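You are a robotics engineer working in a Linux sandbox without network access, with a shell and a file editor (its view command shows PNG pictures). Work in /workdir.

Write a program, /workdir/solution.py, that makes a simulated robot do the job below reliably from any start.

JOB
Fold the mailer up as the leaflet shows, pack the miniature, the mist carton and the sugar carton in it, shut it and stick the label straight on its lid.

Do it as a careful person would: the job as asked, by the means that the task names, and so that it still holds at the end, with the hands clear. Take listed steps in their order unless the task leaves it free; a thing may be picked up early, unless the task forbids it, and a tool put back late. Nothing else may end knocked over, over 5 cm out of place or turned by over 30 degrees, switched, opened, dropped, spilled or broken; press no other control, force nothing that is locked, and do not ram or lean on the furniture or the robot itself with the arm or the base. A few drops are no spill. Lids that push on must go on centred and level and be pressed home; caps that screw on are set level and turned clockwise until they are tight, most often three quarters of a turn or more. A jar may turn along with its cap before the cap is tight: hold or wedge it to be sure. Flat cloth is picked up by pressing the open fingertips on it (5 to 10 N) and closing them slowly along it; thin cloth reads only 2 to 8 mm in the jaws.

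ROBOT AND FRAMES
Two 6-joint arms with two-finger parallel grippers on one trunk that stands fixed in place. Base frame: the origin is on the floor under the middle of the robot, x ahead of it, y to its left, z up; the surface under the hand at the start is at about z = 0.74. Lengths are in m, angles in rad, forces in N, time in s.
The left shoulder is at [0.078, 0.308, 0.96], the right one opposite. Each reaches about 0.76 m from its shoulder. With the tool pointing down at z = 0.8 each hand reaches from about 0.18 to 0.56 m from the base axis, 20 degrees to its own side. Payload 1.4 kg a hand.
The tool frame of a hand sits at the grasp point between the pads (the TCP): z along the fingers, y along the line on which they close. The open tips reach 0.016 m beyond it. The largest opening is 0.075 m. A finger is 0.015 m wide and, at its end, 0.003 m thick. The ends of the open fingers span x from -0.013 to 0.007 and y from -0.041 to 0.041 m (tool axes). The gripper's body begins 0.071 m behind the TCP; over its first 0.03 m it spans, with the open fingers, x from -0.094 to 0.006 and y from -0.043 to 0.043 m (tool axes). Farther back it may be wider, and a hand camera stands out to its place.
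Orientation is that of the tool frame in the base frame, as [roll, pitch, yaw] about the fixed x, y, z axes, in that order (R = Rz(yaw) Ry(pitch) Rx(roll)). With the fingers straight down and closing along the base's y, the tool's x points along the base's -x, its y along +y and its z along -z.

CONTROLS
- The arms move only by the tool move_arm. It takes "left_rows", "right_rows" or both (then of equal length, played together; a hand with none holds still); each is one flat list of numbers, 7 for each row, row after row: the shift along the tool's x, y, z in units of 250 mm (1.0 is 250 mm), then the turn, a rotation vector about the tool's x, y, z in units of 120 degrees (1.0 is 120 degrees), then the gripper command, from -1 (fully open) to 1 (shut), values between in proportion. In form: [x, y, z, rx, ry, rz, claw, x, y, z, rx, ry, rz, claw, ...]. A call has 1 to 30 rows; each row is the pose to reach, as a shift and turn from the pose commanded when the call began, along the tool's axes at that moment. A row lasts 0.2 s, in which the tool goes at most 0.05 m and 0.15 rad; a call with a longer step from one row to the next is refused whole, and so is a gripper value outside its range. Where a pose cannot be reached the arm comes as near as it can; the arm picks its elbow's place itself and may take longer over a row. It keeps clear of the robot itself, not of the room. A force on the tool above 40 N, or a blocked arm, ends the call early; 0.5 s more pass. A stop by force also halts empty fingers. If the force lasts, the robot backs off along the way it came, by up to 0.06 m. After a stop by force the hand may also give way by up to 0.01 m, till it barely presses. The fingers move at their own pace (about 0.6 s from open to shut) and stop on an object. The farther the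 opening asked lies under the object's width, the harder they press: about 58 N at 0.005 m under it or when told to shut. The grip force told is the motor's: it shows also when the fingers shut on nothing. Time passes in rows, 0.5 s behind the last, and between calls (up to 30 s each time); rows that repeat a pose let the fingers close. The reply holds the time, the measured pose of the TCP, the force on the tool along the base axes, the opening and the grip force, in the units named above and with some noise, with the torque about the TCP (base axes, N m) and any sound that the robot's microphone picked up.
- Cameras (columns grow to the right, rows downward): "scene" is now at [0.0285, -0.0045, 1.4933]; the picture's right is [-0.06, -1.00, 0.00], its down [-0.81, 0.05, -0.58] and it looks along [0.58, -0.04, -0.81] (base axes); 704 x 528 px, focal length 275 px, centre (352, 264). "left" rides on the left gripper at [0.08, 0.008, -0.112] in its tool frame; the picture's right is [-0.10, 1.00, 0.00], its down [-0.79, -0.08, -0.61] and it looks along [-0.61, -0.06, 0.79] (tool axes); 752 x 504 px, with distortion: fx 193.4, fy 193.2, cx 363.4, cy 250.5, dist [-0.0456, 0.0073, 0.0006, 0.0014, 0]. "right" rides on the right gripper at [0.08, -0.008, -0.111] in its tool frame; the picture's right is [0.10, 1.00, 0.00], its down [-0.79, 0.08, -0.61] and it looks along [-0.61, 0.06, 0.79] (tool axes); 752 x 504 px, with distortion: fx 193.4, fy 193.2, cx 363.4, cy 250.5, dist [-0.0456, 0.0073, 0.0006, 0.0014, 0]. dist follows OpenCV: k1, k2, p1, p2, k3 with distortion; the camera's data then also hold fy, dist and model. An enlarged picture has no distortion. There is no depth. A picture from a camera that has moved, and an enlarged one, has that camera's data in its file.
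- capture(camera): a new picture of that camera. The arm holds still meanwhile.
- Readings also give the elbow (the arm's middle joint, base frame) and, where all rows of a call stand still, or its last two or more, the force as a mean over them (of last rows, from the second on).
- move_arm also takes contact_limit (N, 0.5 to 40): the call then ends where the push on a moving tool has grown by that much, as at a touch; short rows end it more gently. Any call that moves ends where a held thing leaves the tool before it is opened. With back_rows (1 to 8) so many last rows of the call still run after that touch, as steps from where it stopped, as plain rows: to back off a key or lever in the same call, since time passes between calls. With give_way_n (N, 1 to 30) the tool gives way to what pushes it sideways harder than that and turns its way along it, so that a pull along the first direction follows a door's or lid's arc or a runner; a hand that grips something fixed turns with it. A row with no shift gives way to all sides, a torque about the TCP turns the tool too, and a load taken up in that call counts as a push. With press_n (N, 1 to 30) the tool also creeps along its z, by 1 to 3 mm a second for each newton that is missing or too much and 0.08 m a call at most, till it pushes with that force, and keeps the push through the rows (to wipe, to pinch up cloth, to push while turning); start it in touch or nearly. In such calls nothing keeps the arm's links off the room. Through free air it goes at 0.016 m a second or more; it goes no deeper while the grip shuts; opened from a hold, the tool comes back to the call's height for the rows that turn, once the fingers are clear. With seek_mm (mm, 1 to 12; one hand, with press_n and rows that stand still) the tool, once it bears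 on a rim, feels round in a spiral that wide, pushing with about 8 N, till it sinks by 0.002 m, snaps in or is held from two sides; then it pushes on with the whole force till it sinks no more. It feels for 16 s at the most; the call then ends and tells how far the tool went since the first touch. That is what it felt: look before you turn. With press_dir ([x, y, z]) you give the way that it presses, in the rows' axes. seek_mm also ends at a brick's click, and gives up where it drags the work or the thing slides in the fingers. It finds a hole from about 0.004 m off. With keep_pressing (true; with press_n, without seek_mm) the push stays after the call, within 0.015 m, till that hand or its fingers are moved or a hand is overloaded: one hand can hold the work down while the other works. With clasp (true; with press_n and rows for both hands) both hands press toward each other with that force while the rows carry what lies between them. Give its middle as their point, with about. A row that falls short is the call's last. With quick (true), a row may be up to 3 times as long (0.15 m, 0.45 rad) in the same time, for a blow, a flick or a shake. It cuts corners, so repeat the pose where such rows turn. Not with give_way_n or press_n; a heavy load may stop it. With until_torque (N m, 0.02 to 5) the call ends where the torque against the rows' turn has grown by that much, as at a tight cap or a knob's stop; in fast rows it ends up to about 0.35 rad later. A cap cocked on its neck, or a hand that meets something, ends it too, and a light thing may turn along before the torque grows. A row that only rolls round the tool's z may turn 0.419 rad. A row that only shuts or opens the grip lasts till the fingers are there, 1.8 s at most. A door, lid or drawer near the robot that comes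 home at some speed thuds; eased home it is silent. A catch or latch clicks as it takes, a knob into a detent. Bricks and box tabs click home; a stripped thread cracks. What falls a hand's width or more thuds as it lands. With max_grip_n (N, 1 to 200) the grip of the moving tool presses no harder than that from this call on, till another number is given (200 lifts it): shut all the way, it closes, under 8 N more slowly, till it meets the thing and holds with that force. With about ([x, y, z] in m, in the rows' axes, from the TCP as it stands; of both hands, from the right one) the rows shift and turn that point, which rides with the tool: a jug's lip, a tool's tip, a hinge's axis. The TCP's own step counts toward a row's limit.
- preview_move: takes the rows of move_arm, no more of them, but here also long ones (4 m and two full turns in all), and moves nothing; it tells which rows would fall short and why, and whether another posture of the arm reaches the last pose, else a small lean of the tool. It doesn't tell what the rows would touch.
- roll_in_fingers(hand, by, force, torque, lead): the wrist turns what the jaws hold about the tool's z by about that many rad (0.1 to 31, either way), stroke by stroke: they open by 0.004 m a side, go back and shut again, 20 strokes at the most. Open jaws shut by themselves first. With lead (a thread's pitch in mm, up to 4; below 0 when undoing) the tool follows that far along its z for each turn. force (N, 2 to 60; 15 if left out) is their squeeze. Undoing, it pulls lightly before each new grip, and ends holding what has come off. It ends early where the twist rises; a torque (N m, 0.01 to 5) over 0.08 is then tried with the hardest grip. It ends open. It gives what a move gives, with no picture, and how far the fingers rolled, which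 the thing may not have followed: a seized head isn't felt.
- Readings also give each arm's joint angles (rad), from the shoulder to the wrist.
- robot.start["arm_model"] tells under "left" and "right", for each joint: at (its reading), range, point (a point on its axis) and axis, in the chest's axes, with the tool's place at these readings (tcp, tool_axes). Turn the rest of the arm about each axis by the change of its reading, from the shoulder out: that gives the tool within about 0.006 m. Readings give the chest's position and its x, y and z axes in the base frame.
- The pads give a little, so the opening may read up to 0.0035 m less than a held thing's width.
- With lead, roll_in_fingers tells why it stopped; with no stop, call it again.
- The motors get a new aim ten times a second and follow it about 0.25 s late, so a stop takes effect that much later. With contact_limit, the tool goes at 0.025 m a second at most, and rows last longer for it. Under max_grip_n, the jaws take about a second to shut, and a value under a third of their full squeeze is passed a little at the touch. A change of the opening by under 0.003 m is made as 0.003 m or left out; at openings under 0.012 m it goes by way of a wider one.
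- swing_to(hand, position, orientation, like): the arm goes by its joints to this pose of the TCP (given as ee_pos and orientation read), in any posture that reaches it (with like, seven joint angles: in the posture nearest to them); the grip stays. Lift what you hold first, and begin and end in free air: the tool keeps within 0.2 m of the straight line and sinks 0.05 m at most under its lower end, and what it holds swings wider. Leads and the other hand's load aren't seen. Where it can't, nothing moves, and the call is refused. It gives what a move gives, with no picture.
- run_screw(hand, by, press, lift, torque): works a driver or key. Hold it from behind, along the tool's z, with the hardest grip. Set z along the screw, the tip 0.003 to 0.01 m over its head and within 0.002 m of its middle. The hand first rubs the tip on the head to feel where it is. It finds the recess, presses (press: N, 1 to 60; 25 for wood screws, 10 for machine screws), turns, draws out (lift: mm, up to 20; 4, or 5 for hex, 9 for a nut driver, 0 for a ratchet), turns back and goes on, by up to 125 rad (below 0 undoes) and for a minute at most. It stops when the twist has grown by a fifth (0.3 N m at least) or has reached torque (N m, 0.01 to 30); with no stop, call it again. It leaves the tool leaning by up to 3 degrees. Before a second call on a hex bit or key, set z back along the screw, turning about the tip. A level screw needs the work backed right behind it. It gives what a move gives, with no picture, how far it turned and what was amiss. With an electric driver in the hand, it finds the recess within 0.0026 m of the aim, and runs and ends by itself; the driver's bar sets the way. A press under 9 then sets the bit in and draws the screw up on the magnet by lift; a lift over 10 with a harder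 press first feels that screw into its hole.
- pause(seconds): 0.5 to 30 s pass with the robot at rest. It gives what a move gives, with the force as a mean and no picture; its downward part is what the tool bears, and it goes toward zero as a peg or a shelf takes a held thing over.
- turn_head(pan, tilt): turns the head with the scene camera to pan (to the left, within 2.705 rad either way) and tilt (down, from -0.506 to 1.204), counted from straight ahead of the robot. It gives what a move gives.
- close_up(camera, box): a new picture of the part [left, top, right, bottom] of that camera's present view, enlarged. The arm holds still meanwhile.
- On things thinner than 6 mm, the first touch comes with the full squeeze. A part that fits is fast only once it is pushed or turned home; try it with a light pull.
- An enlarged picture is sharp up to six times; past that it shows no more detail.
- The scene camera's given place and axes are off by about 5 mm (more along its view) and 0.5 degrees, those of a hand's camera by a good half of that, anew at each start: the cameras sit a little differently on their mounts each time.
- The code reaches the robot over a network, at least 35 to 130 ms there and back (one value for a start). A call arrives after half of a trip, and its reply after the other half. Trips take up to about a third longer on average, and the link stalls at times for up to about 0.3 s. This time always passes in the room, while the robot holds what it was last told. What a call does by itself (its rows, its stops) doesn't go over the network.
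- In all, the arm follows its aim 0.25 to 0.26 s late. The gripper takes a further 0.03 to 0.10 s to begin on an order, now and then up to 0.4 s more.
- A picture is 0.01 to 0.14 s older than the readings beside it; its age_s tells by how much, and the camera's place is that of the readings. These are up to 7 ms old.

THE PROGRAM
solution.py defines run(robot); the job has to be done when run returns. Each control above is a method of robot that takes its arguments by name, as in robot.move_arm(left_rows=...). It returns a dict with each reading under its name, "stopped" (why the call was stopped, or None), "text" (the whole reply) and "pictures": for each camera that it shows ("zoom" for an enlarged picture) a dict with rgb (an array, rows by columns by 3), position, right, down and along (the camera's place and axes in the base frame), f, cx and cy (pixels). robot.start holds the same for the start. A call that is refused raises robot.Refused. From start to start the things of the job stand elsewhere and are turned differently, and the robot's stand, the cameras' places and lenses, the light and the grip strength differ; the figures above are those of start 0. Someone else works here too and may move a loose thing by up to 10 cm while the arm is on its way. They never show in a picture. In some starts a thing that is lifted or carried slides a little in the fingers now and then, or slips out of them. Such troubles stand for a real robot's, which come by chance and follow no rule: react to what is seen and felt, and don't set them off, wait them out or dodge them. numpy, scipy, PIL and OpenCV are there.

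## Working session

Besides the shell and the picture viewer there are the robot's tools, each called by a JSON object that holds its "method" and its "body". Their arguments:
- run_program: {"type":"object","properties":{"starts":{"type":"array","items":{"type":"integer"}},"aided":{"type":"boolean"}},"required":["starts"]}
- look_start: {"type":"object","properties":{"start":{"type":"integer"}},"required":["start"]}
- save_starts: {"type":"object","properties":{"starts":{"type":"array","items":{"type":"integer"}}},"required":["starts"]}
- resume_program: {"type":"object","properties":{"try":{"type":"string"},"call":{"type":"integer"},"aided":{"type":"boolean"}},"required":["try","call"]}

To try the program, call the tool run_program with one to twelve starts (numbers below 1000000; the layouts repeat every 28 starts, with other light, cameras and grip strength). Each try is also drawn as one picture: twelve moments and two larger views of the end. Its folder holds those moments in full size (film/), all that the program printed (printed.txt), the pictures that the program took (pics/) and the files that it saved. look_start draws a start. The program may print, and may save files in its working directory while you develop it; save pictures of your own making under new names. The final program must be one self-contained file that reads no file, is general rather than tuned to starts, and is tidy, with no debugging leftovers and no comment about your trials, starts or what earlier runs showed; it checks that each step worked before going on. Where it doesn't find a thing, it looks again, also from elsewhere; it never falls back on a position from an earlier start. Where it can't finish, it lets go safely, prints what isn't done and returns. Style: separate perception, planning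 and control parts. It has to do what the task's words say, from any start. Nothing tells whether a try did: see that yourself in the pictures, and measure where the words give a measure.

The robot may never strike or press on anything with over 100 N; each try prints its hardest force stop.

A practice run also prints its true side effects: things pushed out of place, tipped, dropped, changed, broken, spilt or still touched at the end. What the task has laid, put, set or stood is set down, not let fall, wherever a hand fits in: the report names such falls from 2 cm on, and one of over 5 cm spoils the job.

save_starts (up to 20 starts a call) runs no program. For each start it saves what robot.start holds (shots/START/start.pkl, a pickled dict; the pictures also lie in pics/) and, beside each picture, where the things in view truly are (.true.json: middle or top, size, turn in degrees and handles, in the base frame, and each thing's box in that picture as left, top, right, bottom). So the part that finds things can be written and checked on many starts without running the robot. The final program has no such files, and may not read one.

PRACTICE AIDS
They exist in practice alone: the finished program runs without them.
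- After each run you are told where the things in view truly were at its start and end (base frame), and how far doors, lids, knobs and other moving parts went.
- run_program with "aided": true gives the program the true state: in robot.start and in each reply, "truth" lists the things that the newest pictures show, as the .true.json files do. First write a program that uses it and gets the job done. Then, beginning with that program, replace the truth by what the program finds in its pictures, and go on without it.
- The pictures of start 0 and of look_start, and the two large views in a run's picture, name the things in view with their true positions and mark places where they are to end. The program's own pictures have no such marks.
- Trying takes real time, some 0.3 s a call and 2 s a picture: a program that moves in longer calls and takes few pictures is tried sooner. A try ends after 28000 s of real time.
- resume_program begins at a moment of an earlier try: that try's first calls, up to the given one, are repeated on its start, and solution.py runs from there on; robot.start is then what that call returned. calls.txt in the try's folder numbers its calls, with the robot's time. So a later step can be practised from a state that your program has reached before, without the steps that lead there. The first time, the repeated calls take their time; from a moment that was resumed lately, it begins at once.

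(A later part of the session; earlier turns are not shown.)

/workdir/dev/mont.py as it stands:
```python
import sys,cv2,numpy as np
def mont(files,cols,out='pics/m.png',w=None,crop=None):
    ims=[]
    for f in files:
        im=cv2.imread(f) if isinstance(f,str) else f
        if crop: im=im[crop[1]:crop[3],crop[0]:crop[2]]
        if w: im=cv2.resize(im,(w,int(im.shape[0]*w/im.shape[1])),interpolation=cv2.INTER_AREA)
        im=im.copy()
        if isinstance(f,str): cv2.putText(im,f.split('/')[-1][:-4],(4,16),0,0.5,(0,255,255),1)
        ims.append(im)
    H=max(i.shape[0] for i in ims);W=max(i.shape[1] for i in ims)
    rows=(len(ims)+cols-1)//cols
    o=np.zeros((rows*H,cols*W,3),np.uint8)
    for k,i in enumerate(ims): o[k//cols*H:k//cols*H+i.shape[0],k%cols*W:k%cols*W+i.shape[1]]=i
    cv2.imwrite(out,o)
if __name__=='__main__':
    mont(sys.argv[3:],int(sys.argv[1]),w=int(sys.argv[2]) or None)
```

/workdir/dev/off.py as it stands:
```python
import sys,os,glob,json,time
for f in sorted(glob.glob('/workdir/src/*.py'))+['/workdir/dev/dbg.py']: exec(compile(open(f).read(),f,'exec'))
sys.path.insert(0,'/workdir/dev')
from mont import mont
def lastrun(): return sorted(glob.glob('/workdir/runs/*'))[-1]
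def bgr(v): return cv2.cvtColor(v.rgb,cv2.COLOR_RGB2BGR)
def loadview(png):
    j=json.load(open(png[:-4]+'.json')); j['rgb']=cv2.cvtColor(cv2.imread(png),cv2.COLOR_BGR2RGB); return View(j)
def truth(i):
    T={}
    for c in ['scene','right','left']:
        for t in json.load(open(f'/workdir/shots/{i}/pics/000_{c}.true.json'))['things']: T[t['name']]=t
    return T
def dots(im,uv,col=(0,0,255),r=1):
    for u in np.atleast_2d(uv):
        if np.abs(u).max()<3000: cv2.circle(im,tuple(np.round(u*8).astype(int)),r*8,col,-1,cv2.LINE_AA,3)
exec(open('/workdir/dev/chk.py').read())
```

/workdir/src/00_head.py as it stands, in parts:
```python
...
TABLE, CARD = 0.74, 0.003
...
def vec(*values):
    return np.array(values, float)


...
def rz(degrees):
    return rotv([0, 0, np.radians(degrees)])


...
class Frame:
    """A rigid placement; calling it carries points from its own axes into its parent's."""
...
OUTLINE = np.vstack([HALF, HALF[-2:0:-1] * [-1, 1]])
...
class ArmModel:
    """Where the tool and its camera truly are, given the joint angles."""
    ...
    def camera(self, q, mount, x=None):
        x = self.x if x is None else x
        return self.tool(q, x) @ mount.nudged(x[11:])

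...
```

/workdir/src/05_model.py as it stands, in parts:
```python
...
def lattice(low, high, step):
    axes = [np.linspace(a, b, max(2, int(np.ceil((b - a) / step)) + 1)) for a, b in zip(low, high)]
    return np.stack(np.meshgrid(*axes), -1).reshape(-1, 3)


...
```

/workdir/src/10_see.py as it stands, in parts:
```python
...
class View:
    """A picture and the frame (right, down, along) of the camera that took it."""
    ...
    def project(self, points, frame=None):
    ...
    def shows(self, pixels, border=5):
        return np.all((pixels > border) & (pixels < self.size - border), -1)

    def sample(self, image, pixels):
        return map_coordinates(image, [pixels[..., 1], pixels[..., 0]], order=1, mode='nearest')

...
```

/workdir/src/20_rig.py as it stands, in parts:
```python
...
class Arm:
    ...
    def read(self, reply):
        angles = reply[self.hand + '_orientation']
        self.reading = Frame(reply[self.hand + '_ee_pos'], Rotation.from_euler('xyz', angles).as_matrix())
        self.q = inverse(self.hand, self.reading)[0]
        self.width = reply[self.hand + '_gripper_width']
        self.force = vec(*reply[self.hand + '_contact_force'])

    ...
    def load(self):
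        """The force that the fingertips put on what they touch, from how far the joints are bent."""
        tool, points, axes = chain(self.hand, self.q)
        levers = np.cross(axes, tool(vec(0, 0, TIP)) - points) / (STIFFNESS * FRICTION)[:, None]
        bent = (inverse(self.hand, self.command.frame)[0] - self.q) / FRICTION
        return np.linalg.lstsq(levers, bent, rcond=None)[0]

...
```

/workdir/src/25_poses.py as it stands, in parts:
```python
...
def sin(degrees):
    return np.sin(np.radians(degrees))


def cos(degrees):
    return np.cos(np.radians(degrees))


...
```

{"method": "run_program", "body": {"starts": [0,4,6,11,13,15,16,17], "aided": true}}

```text
start 0: the program ran to its end; ended at 62 s after 72 calls; force stops 0; side effects: none; picture: runs/062_start0/film.png
truly, at the start (base frame, m): mailer middle [0.472, -0.188, 0.741], turned -115.0 degrees; miniature middle [0.372, 0.128, 0.75], turned 23.0 degrees; mailer inside top [0.476, -0.19, 0.743], turned -115.0 degrees; mist carton middle [0.47, 0.213, 0.748], turned -78.0 degrees; sugar carton middle [0.559, 0.101, 0.748], turned -76.0 degrees; label middle [0.55, -0.471, 0.815], turned -84.0 degrees; mailer right front ear middle [0.354, -0.254, 0.741], turned to -0.0 degrees (shut 90.0, open 0.0); mailer right outer wall middle [0.418, -0.303, 0.741], turned to -0.0 degrees (shut 90.0, open 0.0); mailer right wall top middle [0.402, -0.336, 0.741], turned to -0.0 degrees (shut 90.0, open 0.0); mailer right inner wall middle [0.387, -0.368, 0.741], turned to -0.0 degrees (shut 90.0, open 0.0); mailer front wall middle [0.4, -0.154, 0.741], turned to 0.0 degrees (shut 90.0, open 0.0); mailer right back ear middle [0.496, -0.321, 0.741], turned to 0.0 degrees (shut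 90.0, open 0.0); mailer back wall middle [0.544, -0.222, 0.741], turned to -0.0 degrees (shut 90.0, open 0.0); mailer right lid wing middle [0.569, -0.351, 0.741], turned to 0.0 degrees (shut 90.0, open 0.0); mailer left front ear middle [0.448, -0.055, 0.741], turned to -0.0 degrees (shut 90.0, open 0.0); mailer lid middle [0.615, -0.256, 0.741], turned to -0.0 degrees (shut 90.0, open 0.0)
truly, at the end (base frame, m): mailer middle [0.472, -0.188, 0.741], turned -115.0 degrees; miniature middle [0.372, 0.128, 0.75], turned 23.0 degrees; mailer inside top [0.476, -0.19, 0.743], turned -115.0 degrees; mist carton middle [0.47, 0.213, 0.748], turned -78.0 degrees; sugar carton middle [0.559, 0.101, 0.748], turned -76.0 degrees; label middle [0.55, -0.471, 0.815], turned -84.0 degrees; mailer right inner wall middle [0.387, -0.368, 0.741], turned to -0.0 degrees (shut 90.0, open 0.0); mailer right wall top middle [0.402, -0.336, 0.741], turned to -0.0 degrees (shut 90.0, open 0.0); mailer right outer wall middle [0.418, -0.303, 0.741], turned to -0.0 degrees (shut 90.0, open 0.0); mailer right front ear middle [0.354, -0.254, 0.741], turned to -0.0 degrees (shut 90.0, open 0.0); mailer right back ear middle [0.496, -0.321, 0.741], turned to 0.0 degrees (shut 90.0, open 0.0); label feeder middle [0.6, -0.466, 0.777], turned -84.0 degrees; mailer right lid wing middle [0.569, -0.351, 0.741], turned to 0.0 degrees (shut 90.0, open 0.0)
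truly, parts that move: mailer right front ear turns from 90 (shut) to 0 (open) degrees: -0 at the start, -0 to -0 on the way, -0 at the end; mailer right outer wall turns from 90 (shut) to 0 (open) degrees: -0 at the start, -0 to -0 on the way, -0 at the end; mailer right wall top turns from 90 (shut) to 0 (open) degrees: -0 at the start, -0 to -0 on the way, -0 at the end; mailer right inner wall turns from 90 (shut) to 0 (open) degrees: -0 at the start, -0 to -0 on the way, -0 at the end; mailer front wall turns from 90 (shut) to 0 (open) degrees: 0 at the start, 0 to 0 on the way, 0 at the end; mailer right back ear turns from 90 (shut) to 0 (open) degrees: 0 at the start, 0 to 0 on the way, 0 at the end; mailer back wall turns from 90 (shut) to 0 (open) degrees: -0 at the start, -0 to -0 on the way, -0 at the end; mailer right lid wing turns from 90 (shut) to 0 (open) degrees: 0 at the start, 0 to 0 on the way, 0 at the end
l 281/4 182/7 327/0 320/2 342/1 295/3 skip skip skip [0.6, 0.3, 0.2, 0.3, 0.3, 0.5]
r 315/10 288/3 281/2 322/2 346/1 175/2 176/2 226/0 305/1 [0.4, 0.3, 0.4, 0.4, 0.3, 0.3, 0.5, 0.4, 0.4]

start 4: the program ran to its end; ended at 70 s after 72 calls; force stops 0; side effects: none; picture: runs/062_start4/film.png
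truly, at the start (base frame, m): mailer middle [0.42, -0.05, 0.741], turned -95.0 degrees; miniature middle [0.465, 0.323, 0.75], turned -29.0 degrees; mailer inside top [0.424, -0.051, 0.743], turned -95.0 degrees; mist carton middle [0.565, 0.154, 0.748], turned 82.0 degrees; sugar carton middle [0.587, 0.311, 0.748], turned 28.0 degrees; label middle [0.551, -0.352, 0.815], turned -90.0 degrees; mailer right front ear middle [0.332, -0.153, 0.741], turned to -0.0 degrees (shut 90.0, open 0.0); mailer front wall middle [0.341, -0.043, 0.741], turned to -0.0 degrees (shut 90.0, open 0.0); mailer right outer wall middle [0.409, -0.177, 0.741], turned to -0.0 degrees (shut 90.0, open 0.0); mailer right wall top middle [0.406, -0.213, 0.741], turned to -0.0 degrees (shut 90.0, open 0.0); mailer right inner wall middle [0.402, -0.249, 0.741], turned to -0.0 degrees (shut 90.0, open 0.0); mailer right back ear middle [0.489, -0.167, 0.741], turned to 0.0 degrees (shut 90.0, open 0.0); mailer left front ear middle [0.352, 0.067, 0.741], turned to -0.0 degrees (shut 90.0, open 0.0); mailer back wall middle [0.5, -0.058, 0.741], turned to -0.0 degrees (shut 90.0, open 0.0); mailer left outer wall middle [0.432, 0.076, 0.741], turned to -0.0 degrees (shut 90.0, open 0.0); mailer right lid wing middle [0.568, -0.17, 0.741], turned to 0.0 degrees (shut 90.0, open 0.0)
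truly, at the end (base frame, m): mailer middle [0.42, -0.05, 0.741], turned -95.0 degrees; miniature middle [0.465, 0.323, 0.75], turned -29.0 degrees; mailer inside top [0.424, -0.051, 0.743], turned -95.0 degrees; mist carton middle [0.565, 0.154, 0.748], turned 82.0 degrees; sugar carton middle [0.587, 0.311, 0.748], turned 28.0 degrees; label middle [0.551, -0.352, 0.815], turned -90.0 degrees; mailer right inner wall middle [0.402, -0.249, 0.741], turned to -0.0 degrees (shut 90.0, open 0.0); mailer right wall top middle [0.406, -0.213, 0.741], turned to -0.0 degrees (shut 90.0, open 0.0)
truly, parts that move: mailer right front ear turns from 90 (shut) to 0 (open) degrees: -0 at the start, -0 to -0 on the way, -0 at the end; mailer front wall turns from 90 (shut) to 0 (open) degrees: -0 at the start, -0 to -0 on the way, -0 at the end; mailer right outer wall turns from 90 (shut) to 0 (open) degrees: -0 at the start, -0 to -0 on the way, -0 at the end; mailer right wall top turns from 90 (shut) to 0 (open) degrees: -0 at the start, -0 to -0 on the way, -0 at the end; mailer right inner wall turns from 90 (shut) to 0 (open) degrees: -0 at the start, -0 to -0 on the way, -0 at the end; mailer right back ear turns from 90 (shut) to 0 (open) degrees: 0 at the start, 0 to 0 on the way, 0 at the end; mailer left front ear turns from 90 (shut) to 0 (open) degrees: -0 at the start, -0 to -0 on the way, -0 at the end; mailer back wall turns from 90 (shut) to 0 (open) degrees: -0 at the start, -0 to -0 on the way, -0 at the end
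l 286/4 227/10 317/7 331/6 329/1 218/2 skip skip skip [0.7, 0.3, 0.4, 0.3, 0.3, 0.3]
r 283/12 222/1 312/4 310/2 325/1 226/3 171/3 126/2 206/1 [0.4, 0.5, 0.3, 0.3, 0.3, 0.3, 0.5, 0.4, 0.1]

start 6: the program ran to its end; ended at 79 s after 81 calls; force stops 0; side effects: none; picture: runs/062_start6/film.png
truly, at the start (base frame, m): mailer middle [0.391, 0.004, 0.741], turned -79.0 degrees; miniature middle [0.311, 0.311, 0.75], turned 66.0 degrees; mailer inside top [0.394, 0.005, 0.743], turned -79.0 degrees; mist carton middle [0.449, 0.299, 0.748], turned 33.0 degrees; sugar carton middle [0.46, 0.407, 0.748], turned -5.0 degrees; label middle [0.321, -0.308, 0.815], turned -105.0 degrees; mailer front wall middle [0.312, -0.011, 0.741], turned to 0.0 degrees (shut 90.0, open 0.0); mailer right front ear middle [0.335, -0.119, 0.741], turned to -0.0 degrees (shut 90.0, open 0.0); mailer left front ear middle [0.293, 0.097, 0.741], turned to -0.0 degrees (shut 90.0, open 0.0); mailer right outer wall middle [0.415, -0.121, 0.741], turned to -0.0 degrees (shut 90.0, open 0.0); mailer left outer wall middle [0.366, 0.129, 0.741], turned to -0.0 degrees (shut 90.0, open 0.0); mailer right wall top middle [0.422, -0.157, 0.741], turned to -0.0 degrees (shut 90.0, open 0.0); mailer left inner wall middle [0.352, 0.2, 0.741], turned to -0.0 degrees (shut 90.0, open 0.0); mailer back wall middle [0.469, 0.019, 0.741], turned to -0.0 degrees (shut 90.0, open 0.0); mailer left wall top middle [0.359, 0.165, 0.741], turned to -0.0 degrees (shut 90.0, open 0.0); mailer right back ear middle [0.489, -0.089, 0.741], turned to 0.0 degrees (shut 90.0, open 0.0)
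truly, at the end (base frame, m): mailer middle [0.391, 0.004, 0.741], turned -79.0 degrees; miniature middle [0.311, 0.311, 0.75], turned 66.0 degrees; mailer inside top [0.394, 0.005, 0.743], turned -79.0 degrees; mist carton middle [0.449, 0.299, 0.748], turned 33.0 degrees; sugar carton middle [0.46, 0.407, 0.748], turned -5.0 degrees; label middle [0.321, -0.308, 0.815], turned -105.0 degrees; label feeder middle [0.369, -0.321, 0.777], turned -105.0 degrees; mailer left inner wall middle [0.352, 0.2, 0.741], turned to -0.0 degrees (shut 90.0, open 0.0)
truly, parts that move: mailer front wall turns from 90 (shut) to 0 (open) degrees: 0 at the start, 0 to 0 on the way, 0 at the end; mailer right front ear turns from 90 (shut) to 0 (open) degrees: -0 at the start, -0 to -0 on the way, -0 at the end; mailer left front ear turns from 90 (shut) to 0 (open) degrees: -0 at the start, -0 to -0 on the way, -0 at the end; mailer right outer wall turns from 90 (shut) to 0 (open) degrees: -0 at the start, -0 to -0 on the way, -0 at the end; mailer left outer wall turns from 90 (shut) to 0 (open) degrees: -0 at the start, -0 to -0 on the way, -0 at the end; mailer right wall top turns from 90 (shut) to 0 (open) degrees: -0 at the start, -0 to -0 on the way, -0 at the end; mailer left inner wall turns from 90 (shut) to 0 (open) degrees: -0 at the start, -0 to -0 on the way, -0 at the end; mailer back wall turns from 90 (shut) to 0 (open) degrees: -0 at the start, -0 to -0 on the way, -0 at the end
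l 331/14 244/2 300/3 356/4 327/2 245/4 213/1 189/2 249/1 [0.5, 0.5, 0.4, 0.5, 0.2, 0.2, 0.6, 0.6, 0.3]
r 344/16 238/5 273/1 360/3 362/1 266/1 254/2 206/3 199/3 [0.6, 0.3, 0.3, 0.5, 0.2, 0.4, 0.5, 0.6, 0.3]

start 11: the program ran to its end; ended at 64 s after 76 calls; force stops 0; side effects: none; picture: runs/062_start11/film.png
truly, at the start (base frame, m): mailer middle [0.357, -0.059, 0.741], turned 57.0 degrees; miniature middle [0.247, 0.242, 0.75], turned 112.0 degrees; mailer inside top [0.354, -0.057, 0.743], turned 57.0 degrees; mist carton middle [0.348, 0.162, 0.748], turned -57.0 degrees; sugar carton middle [0.371, 0.279, 0.748], turned -129.0 degrees; label middle [0.27, -0.424, 0.815], turned -57.0 degrees; mailer right lid wing middle [0.283, 0.116, 0.741], turned to 0.0 degrees (shut 90.0, open 0.0); mailer right back ear middle [0.352, 0.076, 0.741], turned to 0.0 degrees (shut 90.0, open 0.0); mailer lid middle [0.224, 0.027, 0.741], turned to -0.0 degrees (shut 90.0, open 0.0); mailer right outer wall middle [0.426, 0.047, 0.741], turned to -0.0 degrees (shut 90.0, open 0.0); mailer right wall top middle [0.447, 0.078, 0.741], turned to -0.0 degrees (shut 90.0, open 0.0); mailer back wall middle [0.29, -0.015, 0.741], turned to -0.0 degrees (shut 90.0, open 0.0); mailer tuck flap middle [0.162, 0.068, 0.741], turned to -0.0 degrees (shut 90.0, open 0.0); mailer right inner wall middle [0.466, 0.108, 0.741], turned to -0.0 degrees (shut 90.0, open 0.0); mailer left back ear middle [0.231, -0.109, 0.741], turned to 0.0 degrees (shut 90.0, open 0.0); mailer left outer wall middle [0.288, -0.166, 0.741], turned to -0.0 degrees (shut 90.0, open 0.0)
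truly, at the end (base frame, m): mailer middle [0.357, -0.059, 0.741], turned 57.0 degrees; miniature middle [0.247, 0.242, 0.75], turned 112.0 degrees; mailer inside top [0.354, -0.057, 0.743], turned 57.0 degrees; mist carton middle [0.348, 0.162, 0.748], turned -57.0 degrees; sugar carton middle [0.371, 0.279, 0.748], turned -129.0 degrees; label middle [0.27, -0.424, 0.815], turned -57.0 degrees; label feeder middle [0.312, -0.396, 0.777], turned -57.0 degrees; mailer left inner wall middle [0.248, -0.227, 0.741], turned to -0.0 degrees (shut 90.0, open 0.0); mailer left wall top middle [0.268, -0.197, 0.741], turned to -0.0 degrees (shut 90.0, open 0.0); mailer left front ear middle [0.363, -0.194, 0.741], turned to -0.0 degrees (shut 90.0, open 0.0); mailer left outer wall middle [0.288, -0.166, 0.741], turned to -0.0 degrees (shut 90.0, open 0.0)
truly, parts that move: mailer right lid wing turns from 90 (shut) to 0 (open) degrees: 0 at the start, 0 to 0 on the way, 0 at the end; mailer right back ear turns from 90 (shut) to 0 (open) degrees: 0 at the start, 0 to 0 on the way, 0 at the end; mailer lid turns from 90 (shut) to 0 (open) degrees: -0 at the start, -0 to -0 on the way, -0 at the end; mailer right outer wall turns from 90 (shut) to 0 (open) degrees: -0 at the start, -0 to -0 on the way, -0 at the end; mailer right wall top turns from 90 (shut) to 0 (open) degrees: -0 at the start, -0 to -0 on the way, -0 at the end; mailer back wall turns from 90 (shut) to 0 (open) degrees: -0 at the start, -0 to -0 on the way, -0 at the end; mailer tuck flap turns from 90 (shut) to 0 (open) degrees: -0 at the start, -0 to -0 on the way, -0 at the end; mailer right inner wall turns from 90 (shut) to 0 (open) degrees: -0 at the start, -0 to -0 on the way, -0 at the end
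l 282/10 193/5 193/4 282/4 245/2 194/3 161/2 236/2 skip [0.7, 0.6, 0.5, 0.5, 0.3, 0.4, 0.5, 0.6]
miniature left hand would fall short: row 6 (row 6: the arm would meet
r 271/15 203/12 204/3 278/6 232/2 176/1 201/3 190/2 170/3 [1.1, 0.3, 0.3, 0.4, 0.4, 0.2, 0.3, 0.5, 0.3]

start 13: the program ran to its end; ended at 70 s after 75 calls; force stops 0; side effects: none; picture: runs/062_start13/film.png
truly, at the start (base frame, m): mailer middle [0.528, -0.081, 0.741], turned 136.0 degrees; miniature middle [0.613, 0.236, 0.75], turned -25.0 degrees; mailer inside top [0.525, -0.084, 0.743], turned 136.0 degrees; mist carton middle [0.6, 0.396, 0.748], turned 134.0 degrees; sugar carton middle [0.415, 0.289, 0.748], turned -25.0 degrees; label middle [0.441, -0.363, 0.815], turned -94.0 degrees; mailer right lid wing middle [0.341, -0.119, 0.741], turned to 0.0 degrees (shut 90.0, open 0.0); mailer right back ear middle [0.394, -0.06, 0.741], turned to 0.0 degrees (shut 90.0, open 0.0); mailer lid middle [0.417, -0.194, 0.741], turned to -0.0 degrees (shut 90.0, open 0.0); mailer tuck flap middle [0.364, -0.247, 0.741], turned to -0.0 degrees (shut 90.0, open 0.0); mailer right inner wall middle [0.385, 0.059, 0.741], turned to -0.0 degrees (shut 90.0, open 0.0); mailer back wall middle [0.471, -0.138, 0.741], turned to -0.0 degrees (shut 90.0, open 0.0); mailer right outer wall middle [0.437, 0.008, 0.741], turned to -0.0 degrees (shut 90.0, open 0.0); mailer right wall top middle [0.411, 0.034, 0.741], turned to -0.0 degrees (shut 90.0, open 0.0); mailer left lid wing middle [0.493, -0.268, 0.741], turned to 0.0 degrees (shut 90.0, open 0.0); mailer right front ear middle [0.504, 0.052, 0.741], turned to -0.0 degrees (shut 90.0, open 0.0)
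truly, at the end (base frame, m): mailer middle [0.528, -0.081, 0.741], turned 136.0 degrees; miniature middle [0.613, 0.236, 0.75], turned -25.0 degrees; mailer inside top [0.525, -0.084, 0.743], turned 136.0 degrees; mist carton middle [0.6, 0.396, 0.748], turned 134.0 degrees; sugar carton middle [0.415, 0.289, 0.748], turned -25.0 degrees; label middle [0.441, -0.363, 0.815], turned -94.0 degrees; label feeder middle [0.491, -0.367, 0.777], turned -94.0 degrees; mailer tuck flap middle [0.364, -0.247, 0.741], turned to -0.0 degrees (shut 90.0, open 0.0); mailer left lid wing middle [0.493, -0.268, 0.741], turned to 0.0 degrees (shut 90.0, open 0.0); mailer lid middle [0.417, -0.194, 0.741], turned to -0.0 degrees (shut 90.0, open 0.0)
truly, parts that move: mailer right lid wing turns from 90 (shut) to 0 (open) degrees: 0 at the start, 0 to 0 on the way, 0 at the end; mailer right back ear turns from 90 (shut) to 0 (open) degrees: 0 at the start, 0 to 0 on the way, 0 at the end; mailer lid turns from 90 (shut) to 0 (open) degrees: -0 at the start, -0 to -0 on the way, -0 at the end; mailer tuck flap turns from 90 (shut) to 0 (open) degrees: -0 at the start, -0 to -0 on the way, -0 at the end; mailer right inner wall turns from 90 (shut) to 0 (open) degrees: -0 at the start, -0 to -0 on the way, -0 at the end; mailer back wall turns from 90 (shut) to 0 (open) degrees: -0 at the start, -0 to -0 on the way, -0 at the end; mailer right outer wall turns from 90 (shut) to 0 (open) degrees: -0 at the start, -0 to -0 on the way, -0 at the end; mailer right wall top turns from 90 (shut) to 0 (open) degrees: -0 at the start, -0 to -0 on the way, -0 at the end
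l 302/13 238/3 325/3 351/2 333/2 270/3 skip skip 151/1 [0.4, 0.4, 0.3, 0.4, 0.3, 0.4, 0.2]
r 326/10 250/3 311/6 317/3 324/1 219/0 196/1 152/4 244/3 [0.2, 0.3, 0.2, 0.2, 0.3, 0.2, 0.2, 0.5, 0.4]

start 15: the program ran to its end; ended at 66 s after 75 calls; force stops 0; side effects: none; picture: runs/062_start15/film.png
truly, at the start (base frame, m): mailer middle [0.467, -0.038, 0.741], turned -80.0 degrees; miniature middle [0.458, 0.294, 0.75], turned -175.0 degrees; mailer inside top [0.471, -0.037, 0.743], turned -80.0 degrees; mist carton middle [0.582, 0.298, 0.748], turned 65.0 degrees; sugar carton middle [0.638, 0.41, 0.748], turned -8.0 degrees; label middle [0.384, -0.379, 0.815], turned -93.0 degrees; label feeder middle [0.434, -0.382, 0.777], turned -93.0 degrees; mailer right inner wall middle [0.502, -0.235, 0.741], turned to -0.0 degrees (shut 90.0, open 0.0); mailer right wall top middle [0.495, -0.199, 0.741], turned to -0.0 degrees (shut 90.0, open 0.0); mailer right front ear middle [0.409, -0.16, 0.741], turned to -0.0 degrees (shut 90.0, open 0.0); mailer right outer wall middle [0.489, -0.163, 0.741], turned to -0.0 degrees (shut 90.0, open 0.0)
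truly, at the end (base frame, m): mailer middle [0.467, -0.038, 0.741], turned -80.0 degrees; miniature middle [0.458, 0.294, 0.75], turned -175.0 degrees; mailer inside top [0.471, -0.037, 0.743], turned -80.0 degrees; mist carton middle [0.582, 0.298, 0.748], turned 65.0 degrees; sugar carton middle [0.638, 0.41, 0.748], turned -8.0 degrees; label middle [0.384, -0.379, 0.815], turned -93.0 degrees; label feeder middle [0.434, -0.382, 0.777], turned -93.0 degrees
truly, parts that move: mailer right inner wall turns from 90 (shut) to 0 (open) degrees: -0 at the start, -0 to -0 on the way, -0 at the end; mailer right wall top turns from 90 (shut) to 0 (open) degrees: -0 at the start, -0 to -0 on the way, -0 at the end; mailer right front ear turns from 90 (shut) to 0 (open) degrees: -0 at the start, -0 to -0 on the way, -0 at the end; mailer right outer wall turns from 90 (shut) to 0 (open) degrees: -0 at the start, -0 to -0 on the way, -0 at the end; mailer left front ear turns from 90 (shut) to 0 (open) degrees: -0 at the start, -0 to -0 on the way, -0 at the end; mailer left outer wall turns from 90 (shut) to 0 (open) degrees: -0 at the start, -0 to -0 on the way, -0 at the end; mailer left wall top turns from 90 (shut) to 0 (open) degrees: -0 at the start, -0 to -0 on the way, -0 at the end; mailer front wall turns from 90 (shut) to 0 (open) degrees: 0 at the start, 0 to 0 on the way, 0 at the end
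l 310/13 234/5 366/4 367/1 345/2 254/3 skip skip 240/3 [0.5, 0.5, 0.2, 0.2, 0.2, 0.2, 0.3]
r 318/9 290/3 343/3 359/4 358/3 290/4 251/4 173/4 192/1 [0.8, 0.4, 0.3, 0.4, 0.1, 0.3, 0.4, 0.3, 0.1]

start 16: the program ran to its end; ended at 69 s after 78 calls; force stops 0; side effects: none; picture: runs/062_start16/film.png
truly, at the start (base frame, m): mailer middle [0.246, -0.065, 0.741], turned -89.0 degrees; miniature middle [0.422, 0.177, 0.75], turned -100.0 degrees; mailer inside top [0.25, -0.065, 0.743], turned -89.0 degrees; mist carton middle [0.47, 0.319, 0.748], turned -76.0 degrees; sugar carton middle [0.509, 0.121, 0.748], turned -7.0 degrees; label middle [0.31, -0.408, 0.815], turned -61.0 degrees; mailer right back ear middle [0.327, -0.173, 0.741], turned to 0.0 degrees (shut 90.0, open 0.0); mailer back wall middle [0.326, -0.063, 0.741], turned to -0.0 degrees (shut 90.0, open 0.0); mailer right outer wall middle [0.249, -0.192, 0.741], turned to -0.0 degrees (shut 90.0, open 0.0); mailer right lid wing middle [0.406, -0.167, 0.741], turned to 0.0 degrees (shut 90.0, open 0.0); mailer right wall top middle [0.25, -0.228, 0.741], turned to -0.0 degrees (shut 90.0, open 0.0); mailer lid middle [0.404, -0.061, 0.741], turned to -0.0 degrees (shut 90.0, open 0.0); mailer right front ear middle [0.17, -0.177, 0.741], turned to -0.0 degrees (shut 90.0, open 0.0); mailer right inner wall middle [0.251, -0.264, 0.741], turned to -0.0 degrees (shut 90.0, open 0.0); mailer left inner wall middle [0.241, 0.135, 0.741], turned to -0.0 degrees (shut 90.0, open 0.0); mailer front wall middle [0.166, -0.067, 0.741], turned to -0.0 degrees (shut 90.0, open 0.0)
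truly, at the end (base frame, m): mailer middle [0.246, -0.065, 0.741], turned -89.0 degrees; miniature middle [0.422, 0.177, 0.75], turned -100.0 degrees; mailer inside top [0.25, -0.065, 0.743], turned -89.0 degrees; mist carton middle [0.47, 0.319, 0.748], turned -76.0 degrees; sugar carton middle [0.509, 0.121, 0.748], turned -7.0 degrees; label middle [0.31, -0.408, 0.815], turned -61.0 degrees; label feeder middle [0.354, -0.384, 0.777], turned -61.0 degrees; mailer right inner wall middle [0.251, -0.264, 0.741], turned to -0.0 degrees (shut 90.0, open 0.0); mailer right wall top middle [0.25, -0.228, 0.741], turned to -0.0 degrees (shut 90.0, open 0.0); mailer right outer wall middle [0.249, -0.192, 0.741], turned to -0.0 degrees (shut 90.0, open 0.0); mailer right front ear middle [0.17, -0.177, 0.741], turned to -0.0 degrees (shut 90.0, open 0.0); mailer right back ear middle [0.327, -0.173, 0.741], turned to 0.0 degrees (shut 90.0, open 0.0)
truly, parts that move: mailer right back ear turns from 90 (shut) to 0 (open) degrees: 0 at the start, 0 to 0 on the way, 0 at the end; mailer back wall turns from 90 (shut) to 0 (open) degrees: -0 at the start, -0 to -0 on the way, -0 at the end; mailer right outer wall turns from 90 (shut) to 0 (open) degrees: -0 at the start, -0 to -0 on the way, -0 at the end; mailer right lid wing turns from 90 (shut) to 0 (open) degrees: 0 at the start, 0 to 0 on the way, 0 at the end; mailer right wall top turns from 90 (shut) to 0 (open) degrees: -0 at the start, -0 to -0 on the way, -0 at the end; mailer lid turns from 90 (shut) to 0 (open) degrees: -0 at the start, -0 to -0 on the way, -0 at the end; mailer right front ear turns from 90 (shut) to 0 (open) degrees: -0 at the start, -0 to -0 on the way, -0 at the end; mailer right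 inner wall turns from 90 (shut) to 0 (open) degrees: -0 at the start, -0 to -0 on the way, -0 at the end
l 257/12 211/5 212/3 269/2 234/2 187/2 228/1 212/4 skip [0.3, 0.3, 0.5, 0.6, 0.3, 0.6, 0.3, 0.9]
r 262/15 214/4 204/3 261/1 234/1 197/2 229/2 212/3 174/1 [0.3, 0.2, 0.4, 0.4, 0.2, 0.3, 0.3, 0.7, 0.4]

start 17: the program crashed; ended at 33 s after 45 calls; force stops 0; side effects: none; picture: runs/062_start17/film.png
truly, at the start (base frame, m): mailer middle [0.29, -0.065, 0.741], turned -95.0 degrees; miniature middle [0.416, 0.206, 0.75], turned -114.0 degrees; mailer inside top [0.294, -0.065, 0.743], turned -95.0 degrees; mist carton middle [0.286, 0.259, 0.748], turned -9.0 degrees; sugar carton middle [0.22, 0.12, 0.748], turned 94.0 degrees; label middle [0.299, -0.44, 0.815], turned -81.0 degrees; mailer left inner wall middle [0.307, 0.134, 0.741], turned to -0.0 degrees (shut 90.0, open 0.0); mailer left wall top middle [0.304, 0.099, 0.741], turned to -0.0 degrees (shut 90.0, open 0.0); mailer left outer wall middle [0.301, 0.062, 0.741], turned to -0.0 degrees (shut 90.0, open 0.0); mailer left back ear middle [0.378, 0.038, 0.741], turned to 0.0 degrees (shut 90.0, open 0.0); mailer left lid wing middle [0.456, 0.028, 0.741], turned to 0.0 degrees (shut 90.0, open 0.0); mailer left front ear middle [0.222, 0.052, 0.741], turned to -0.0 degrees (shut 90.0, open 0.0); mailer right outer wall middle [0.279, -0.191, 0.741], turned to -0.0 degrees (shut 90.0, open 0.0); mailer right back ear middle [0.359, -0.181, 0.741], turned to 0.0 degrees (shut 90.0, open 0.0); mailer right wall top middle [0.276, -0.228, 0.741], turned to -0.0 degrees (shut 90.0, open 0.0); mailer right front ear middle [0.203, -0.168, 0.741], turned to -0.0 degrees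 (shut 90.0, open 0.0)
truly, at the end (base frame, m): mailer middle [0.29, -0.065, 0.741], turned -95.0 degrees; miniature middle [0.416, 0.206, 0.75], turned -114.0 degrees; mailer inside top [0.294, -0.065, 0.743], turned -95.0 degrees; mist carton middle [0.286, 0.259, 0.748], turned -9.0 degrees; sugar carton middle [0.22, 0.12, 0.748], turned 94.0 degrees; label middle [0.299, -0.44, 0.815], turned -81.0 degrees; mailer left front ear middle [0.222, 0.052, 0.741], turned to -0.0 degrees (shut 90.0, open 0.0); mailer left inner wall middle [0.307, 0.134, 0.741], turned to -0.0 degrees (shut 90.0, open 0.0); mailer left wall top middle [0.304, 0.099, 0.741], turned to -0.0 degrees (shut 90.0, open 0.0); mailer left outer wall middle [0.301, 0.062, 0.741], turned to -0.0 degrees (shut 90.0, open 0.0); mailer front wall middle [0.211, -0.058, 0.741], turned to 0.0 degrees (shut 90.0, open 0.0); mailer left back ear middle [0.378, 0.038, 0.741], turned to 0.0 degrees (shut 90.0, open 0.0); label feeder middle [0.348, -0.432, 0.777], turned -81.0 degrees; mailer back wall middle [0.37, -0.072, 0.741], turned to -0.0 degrees (shut 90.0, open 0.0); mailer left lid wing middle [0.456, 0.028, 0.741], turned to 0.0 degrees (shut 90.0, open 0.0); mailer right front ear middle [0.203, -0.168, 0.741], turned to -0.0 degrees (shut 90.0, open 0.0)
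truly, parts that move: mailer left inner wall turns from 90 (shut) to 0 (open) degrees: -0 at the start, -0 to -0 on the way, -0 at the end; mailer left wall top turns from 90 (shut) to 0 (open) degrees: -0 at the start, -0 to -0 on the way, -0 at the end; mailer left outer wall turns from 90 (shut) to 0 (open) degrees: -0 at the start, -0 to -0 on the way, -0 at the end; mailer left back ear turns from 90 (shut) to 0 (open) degrees: 0 at the start, 0 to 0 on the way, 0 at the end; mailer left lid wing turns from 90 (shut) to 0 (open) degrees: 0 at the start, 0 to 0 on the way, 0 at the end; mailer left front ear turns from 90 (shut) to 0 (open) degrees: -0 at the start, -0 to -0 on the way, -0 at the end; mailer right outer wall turns from 90 (shut) to 0 (open) degrees: -0 at the start, -0 to -0 on the way, -0 at the end; mailer right back ear turns from 90 (shut) to 0 (open) degrees: 0 at the start, 0 to 0 on the way, 0 at the end
l 352/13 221/2 266/3 336/4 303/3 264/2 275/2 251/2 skip [0.6, 0.4, 0.3, 0.5, 0.1, 0.4, 0.5, 0.8]
Traceback (most recent call last):
  File "solution.py", line 1273, in run
    g.move(speed=0.2, **{hand: [parked(hand)]})
    ~~~~~~^^^^^^^^^^^^^^^^^^^^^^^^^^^^^^^^^^^^^
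  File "solution.py", line 558, in move
    plans = self.play(paths, options or {})
  File "solution.py", line 579, in play
    raise Trouble(verdict)
<run_path>.Trouble: left hand would fall short: row 2, 3, 4, 5, 6, 7, 8, 9, 10, 11 (row 2: the arm would meet the robot's body; short by 0.039 m and 0.087 rad; another posture of the arm reaches the last pose)
```

```bash
cd /workdir
cat >> dev/off.py <<'E'
def survey(s):
    D=pickle.load(open(f'/workdir/runs/062_start{s}/survey.pkl','rb')); D['v']={k:View(p) for k,p in D['pics'].items()}
    E=Frame(*D['eye'])
    for k,v in D['v'].items():
        if v.dist is None: v.frame=E@v.frame
    D['B']=Frame(*D['blank']); return D
SV=(0,4,6,11,13,15,16)
E
cat > /tmp/g.py <<'E'
exec(open('/workdir/dev/off.py').read())
ims=[]; im2=[]
for s in SV:
    D=survey(s); ims.append(cv2.resize(bgr(D['v']['table']),(440,330),interpolation=cv2.INTER_AREA)[40:290]); 
    for k in ('miniature','mist carton','sugar carton','label'): im2.append(cv2.resize(bgr(D['v'][k])[60:-60,140:-140],(125,125),interpolation=cv2.INTER_AREA))
print(D['v']['table'].size,D['v']['table'].f,D['v']['label'].f)
mont(ims,4,out='/tmp/a.png'); mont(im2,14,out='/tmp/b.png'); a,b=cv2.imread('/tmp/a.png'),cv2.imread('/tmp/b.png'); cv2.imwrite('pics/m.png',np.vstack([a[:,:1750],b]))
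E
python3 /tmp/g.py
```

```text
[704. 528.] [431.3 431.3] [1735.9 1735.9]
```

View /workdir/pics/m.png

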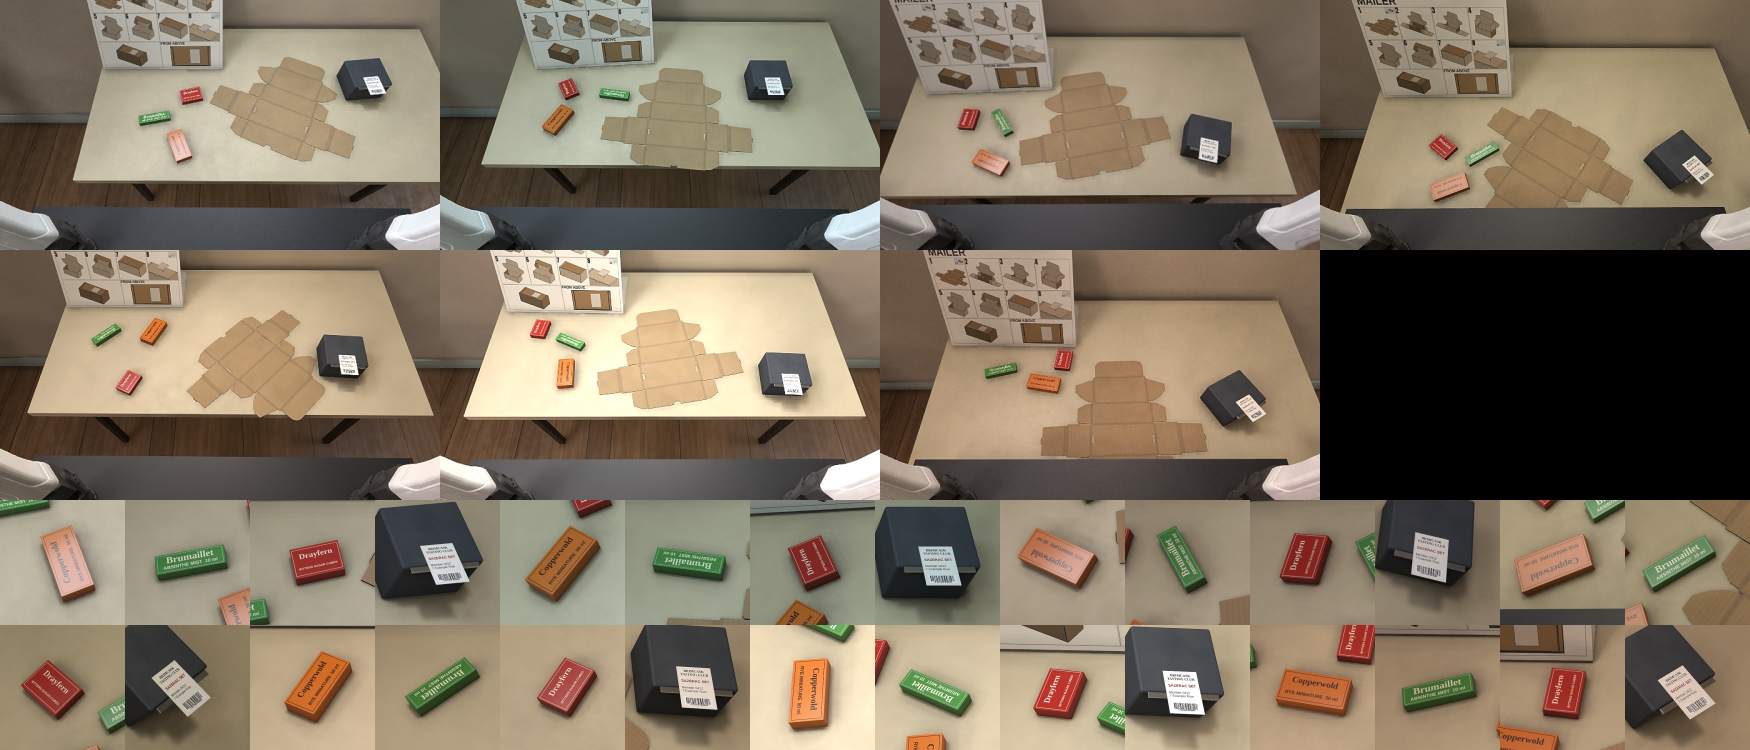

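```bash
cd /workdir && cat > /tmp/g.py <<'E'
exec(open('/workdir/dev/off.py').read())
def uv(v,P):
    u=v.project(P); u=u[v.shows(u)]
    if len(u)<5: return np.full((1,3),np.nan)
    L=np.stack([v.sample(v.log[...,k],u) for k in range(3)],1); return np.c_[L[:,0]-L[:,1],L[:,1]-L[:,2],L[:,1]]
for s in SV:
    D=survey(s); T=D['T']; out=''
    for cam in ('table','h'):
        out=f'{s:2d} {cam[0]}'
        for n in ('miniature','mist carton','sugar carton','blank'):
            if cam=='h':
                k='h'+n if n!='blank' else 'left0'
                if k not in D['v']: continue
                v=D['v'][k]; m=ArmModel('left'); m.x=D['x']['left']; q,p,R=D['S'][k]; v.frame=m.camera(q,Frame(p,R))
            else: v=D['v'][cam]
            if n=='blank': F=D['B']; sz=vec(.18,.09,.003); ring=F(np.c_[OUTLINE*1.15,0*OUTLINE[:,0]])
            else: F=Frame([*T[n]['centre'][:2],TABLE],rz(T[n]['yaw'])); sz=vec(*T[n]['size']); ring=F(np.array([(0.08*cos(a),0.06*sin(a),0) for a in range(0,360,10)]))
            t=np.median(uv(v,ring),0); c=uv(v,F(lattice(sz*[-.4,-.35,1],sz*[.4,.35,1],0.003)))-t
            out+=' | '+' '.join('%5.2f'%x for x in np.median(c,0))+' (%4.2f)'%np.percentile(np.abs(c[:,0]),10)
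        print(out,'| %5.2f %5.2f'%tuple(t[:2]))
E
python3 /tmp/g.py
```

```text
 0 t |  0.17 -0.03 -0.06 (0.13) | -0.34  0.22 -0.10 (0.21) |  0.72 -0.05 -0.79 (0.34) |  0.09  0.10 -0.18 (0.09) |  0.04  0.13
 0 h |  0.49  0.57 -0.63 (0.47) | -0.26  0.21 -0.28 (0.16) |  0.73 -0.04 -0.79 (0.50) |  0.09  0.10 -0.17 (0.08) |  0.12  0.20
 4 t |  0.49  0.56 -0.50 (0.47) | -0.35  0.25 -0.10 (0.24) |  0.91 -0.03 -1.03 (0.49) |  0.09  0.11 -0.21 (0.09) | -0.03  0.13
 4 h |  0.46  0.38 -0.52 (0.33) | -0.34  0.24 -0.06 (0.16) |  0.85 -0.03 -0.91 (0.44) |  0.11  0.12 -0.22 (0.09) |  0.06  0.17
 6 t |  0.19 -0.02 -0.08 (0.14) | -0.28  0.18 -0.11 (0.17) |  0.84 -0.04 -0.99 (0.52) |  0.10  0.11 -0.21 (0.10) |  0.09  0.15
 6 h |  0.44  0.33 -0.56 (0.31) | -0.27  0.21 -0.39 (0.19) |  0.79 -0.03 -1.26 (0.30) |  0.12  0.12 -0.29 (0.11) |  0.11  0.18
11 t |  0.20 -0.03 -0.04 (0.16) | -0.27  0.03  0.08 (0.20) |  0.69 -0.08 -0.80 (0.28) |  0.10  0.13 -0.04 (0.10) |  0.09  0.22
11 h | -0.37  0.29 -0.11 (0.21) |  0.78 -0.05 -1.06 (0.31) |  0.12  0.13 -0.26 (0.11) |  0.10  0.21
13 t |  0.49  0.64 -0.44 (0.31) | -0.33  0.25 -0.09 (0.17) |  0.50 -0.11 -0.61 (0.24) |  0.09  0.11 -0.17 (0.09) |  0.11  0.20
13 h |  0.49  0.63 -0.44 (0.38) | -0.30  0.22 -0.06 (0.20) |  0.50 -0.08 -0.73 (0.28) |  0.08  0.08 -0.58 (0.01) |  0.10  0.22
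15 t |  0.39  0.40 -0.44 (0.32) | -0.30  0.21 -0.13 (0.03) |  0.74 -0.02 -0.83 (0.34) |  0.14  0.10 -0.21 (0.13) |  0.04  0.17
15 h |  0.44  0.39 -0.58 (0.28) | -0.31  0.19 -0.04 (0.01) |  0.65 -0.03 -0.70 (0.31) |  0.08  0.09 -0.13 (0.07) |  0.10  0.16
16 t |  0.45  0.37 -0.40 (0.41) | -0.31  0.24 -0.15 (0.15) |  0.89 -0.03 -0.93 (0.40) |  0.12  0.11 -0.19 (0.11) |  0.15  0.21
16 h |  0.51  0.55 -0.66 (0.46) | -0.31  0.24 -0.27 (0.09) |  0.91 -0.03 -0.93 (0.45) |  0.12  0.11 -0.25 (0.11) |  0.09  0.17
```

```bash
cd /workdir && cat > /tmp/g.py <<'E'
exec(open('/workdir/dev/off.py').read())
ims=[]
for s in SV:
    D=survey(s); v=D['v']['table']; L=v.log; u=L[...,0]-L[...,1]; w=L[...,1]-L[...,2]
    px=v.project(D['B'](np.c_[OUTLINE*1.15,0*OUTLINE[:,0]])); u0,w0=[np.median(v.sample(x,px)) for x in (u,w)]
    u=u-u0; w=w-w0
    im=np.dstack([128+w*700,128+0*u,128+u*700]).clip(0,255).astype(np.uint8)
    red=u-np.minimum(w,0.22); im2=cv2.cvtColor((v.light*0.6).astype(np.uint8),cv2.COLOR_GRAY2BGR)
    im2[(abs(u)<0.04)&(abs(w)<0.06)&(v.light>60)]=(200,200,120); im2[(red>0.09)&(u>0.12)]=(0,0,255); im2[u<-0.13]=(0,255,0)
    ims+=[im[60:460],im2[60:460]]
mont(ims,4,w=400)
E
python3 /tmp/g.py
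```

```text
(no output)
```

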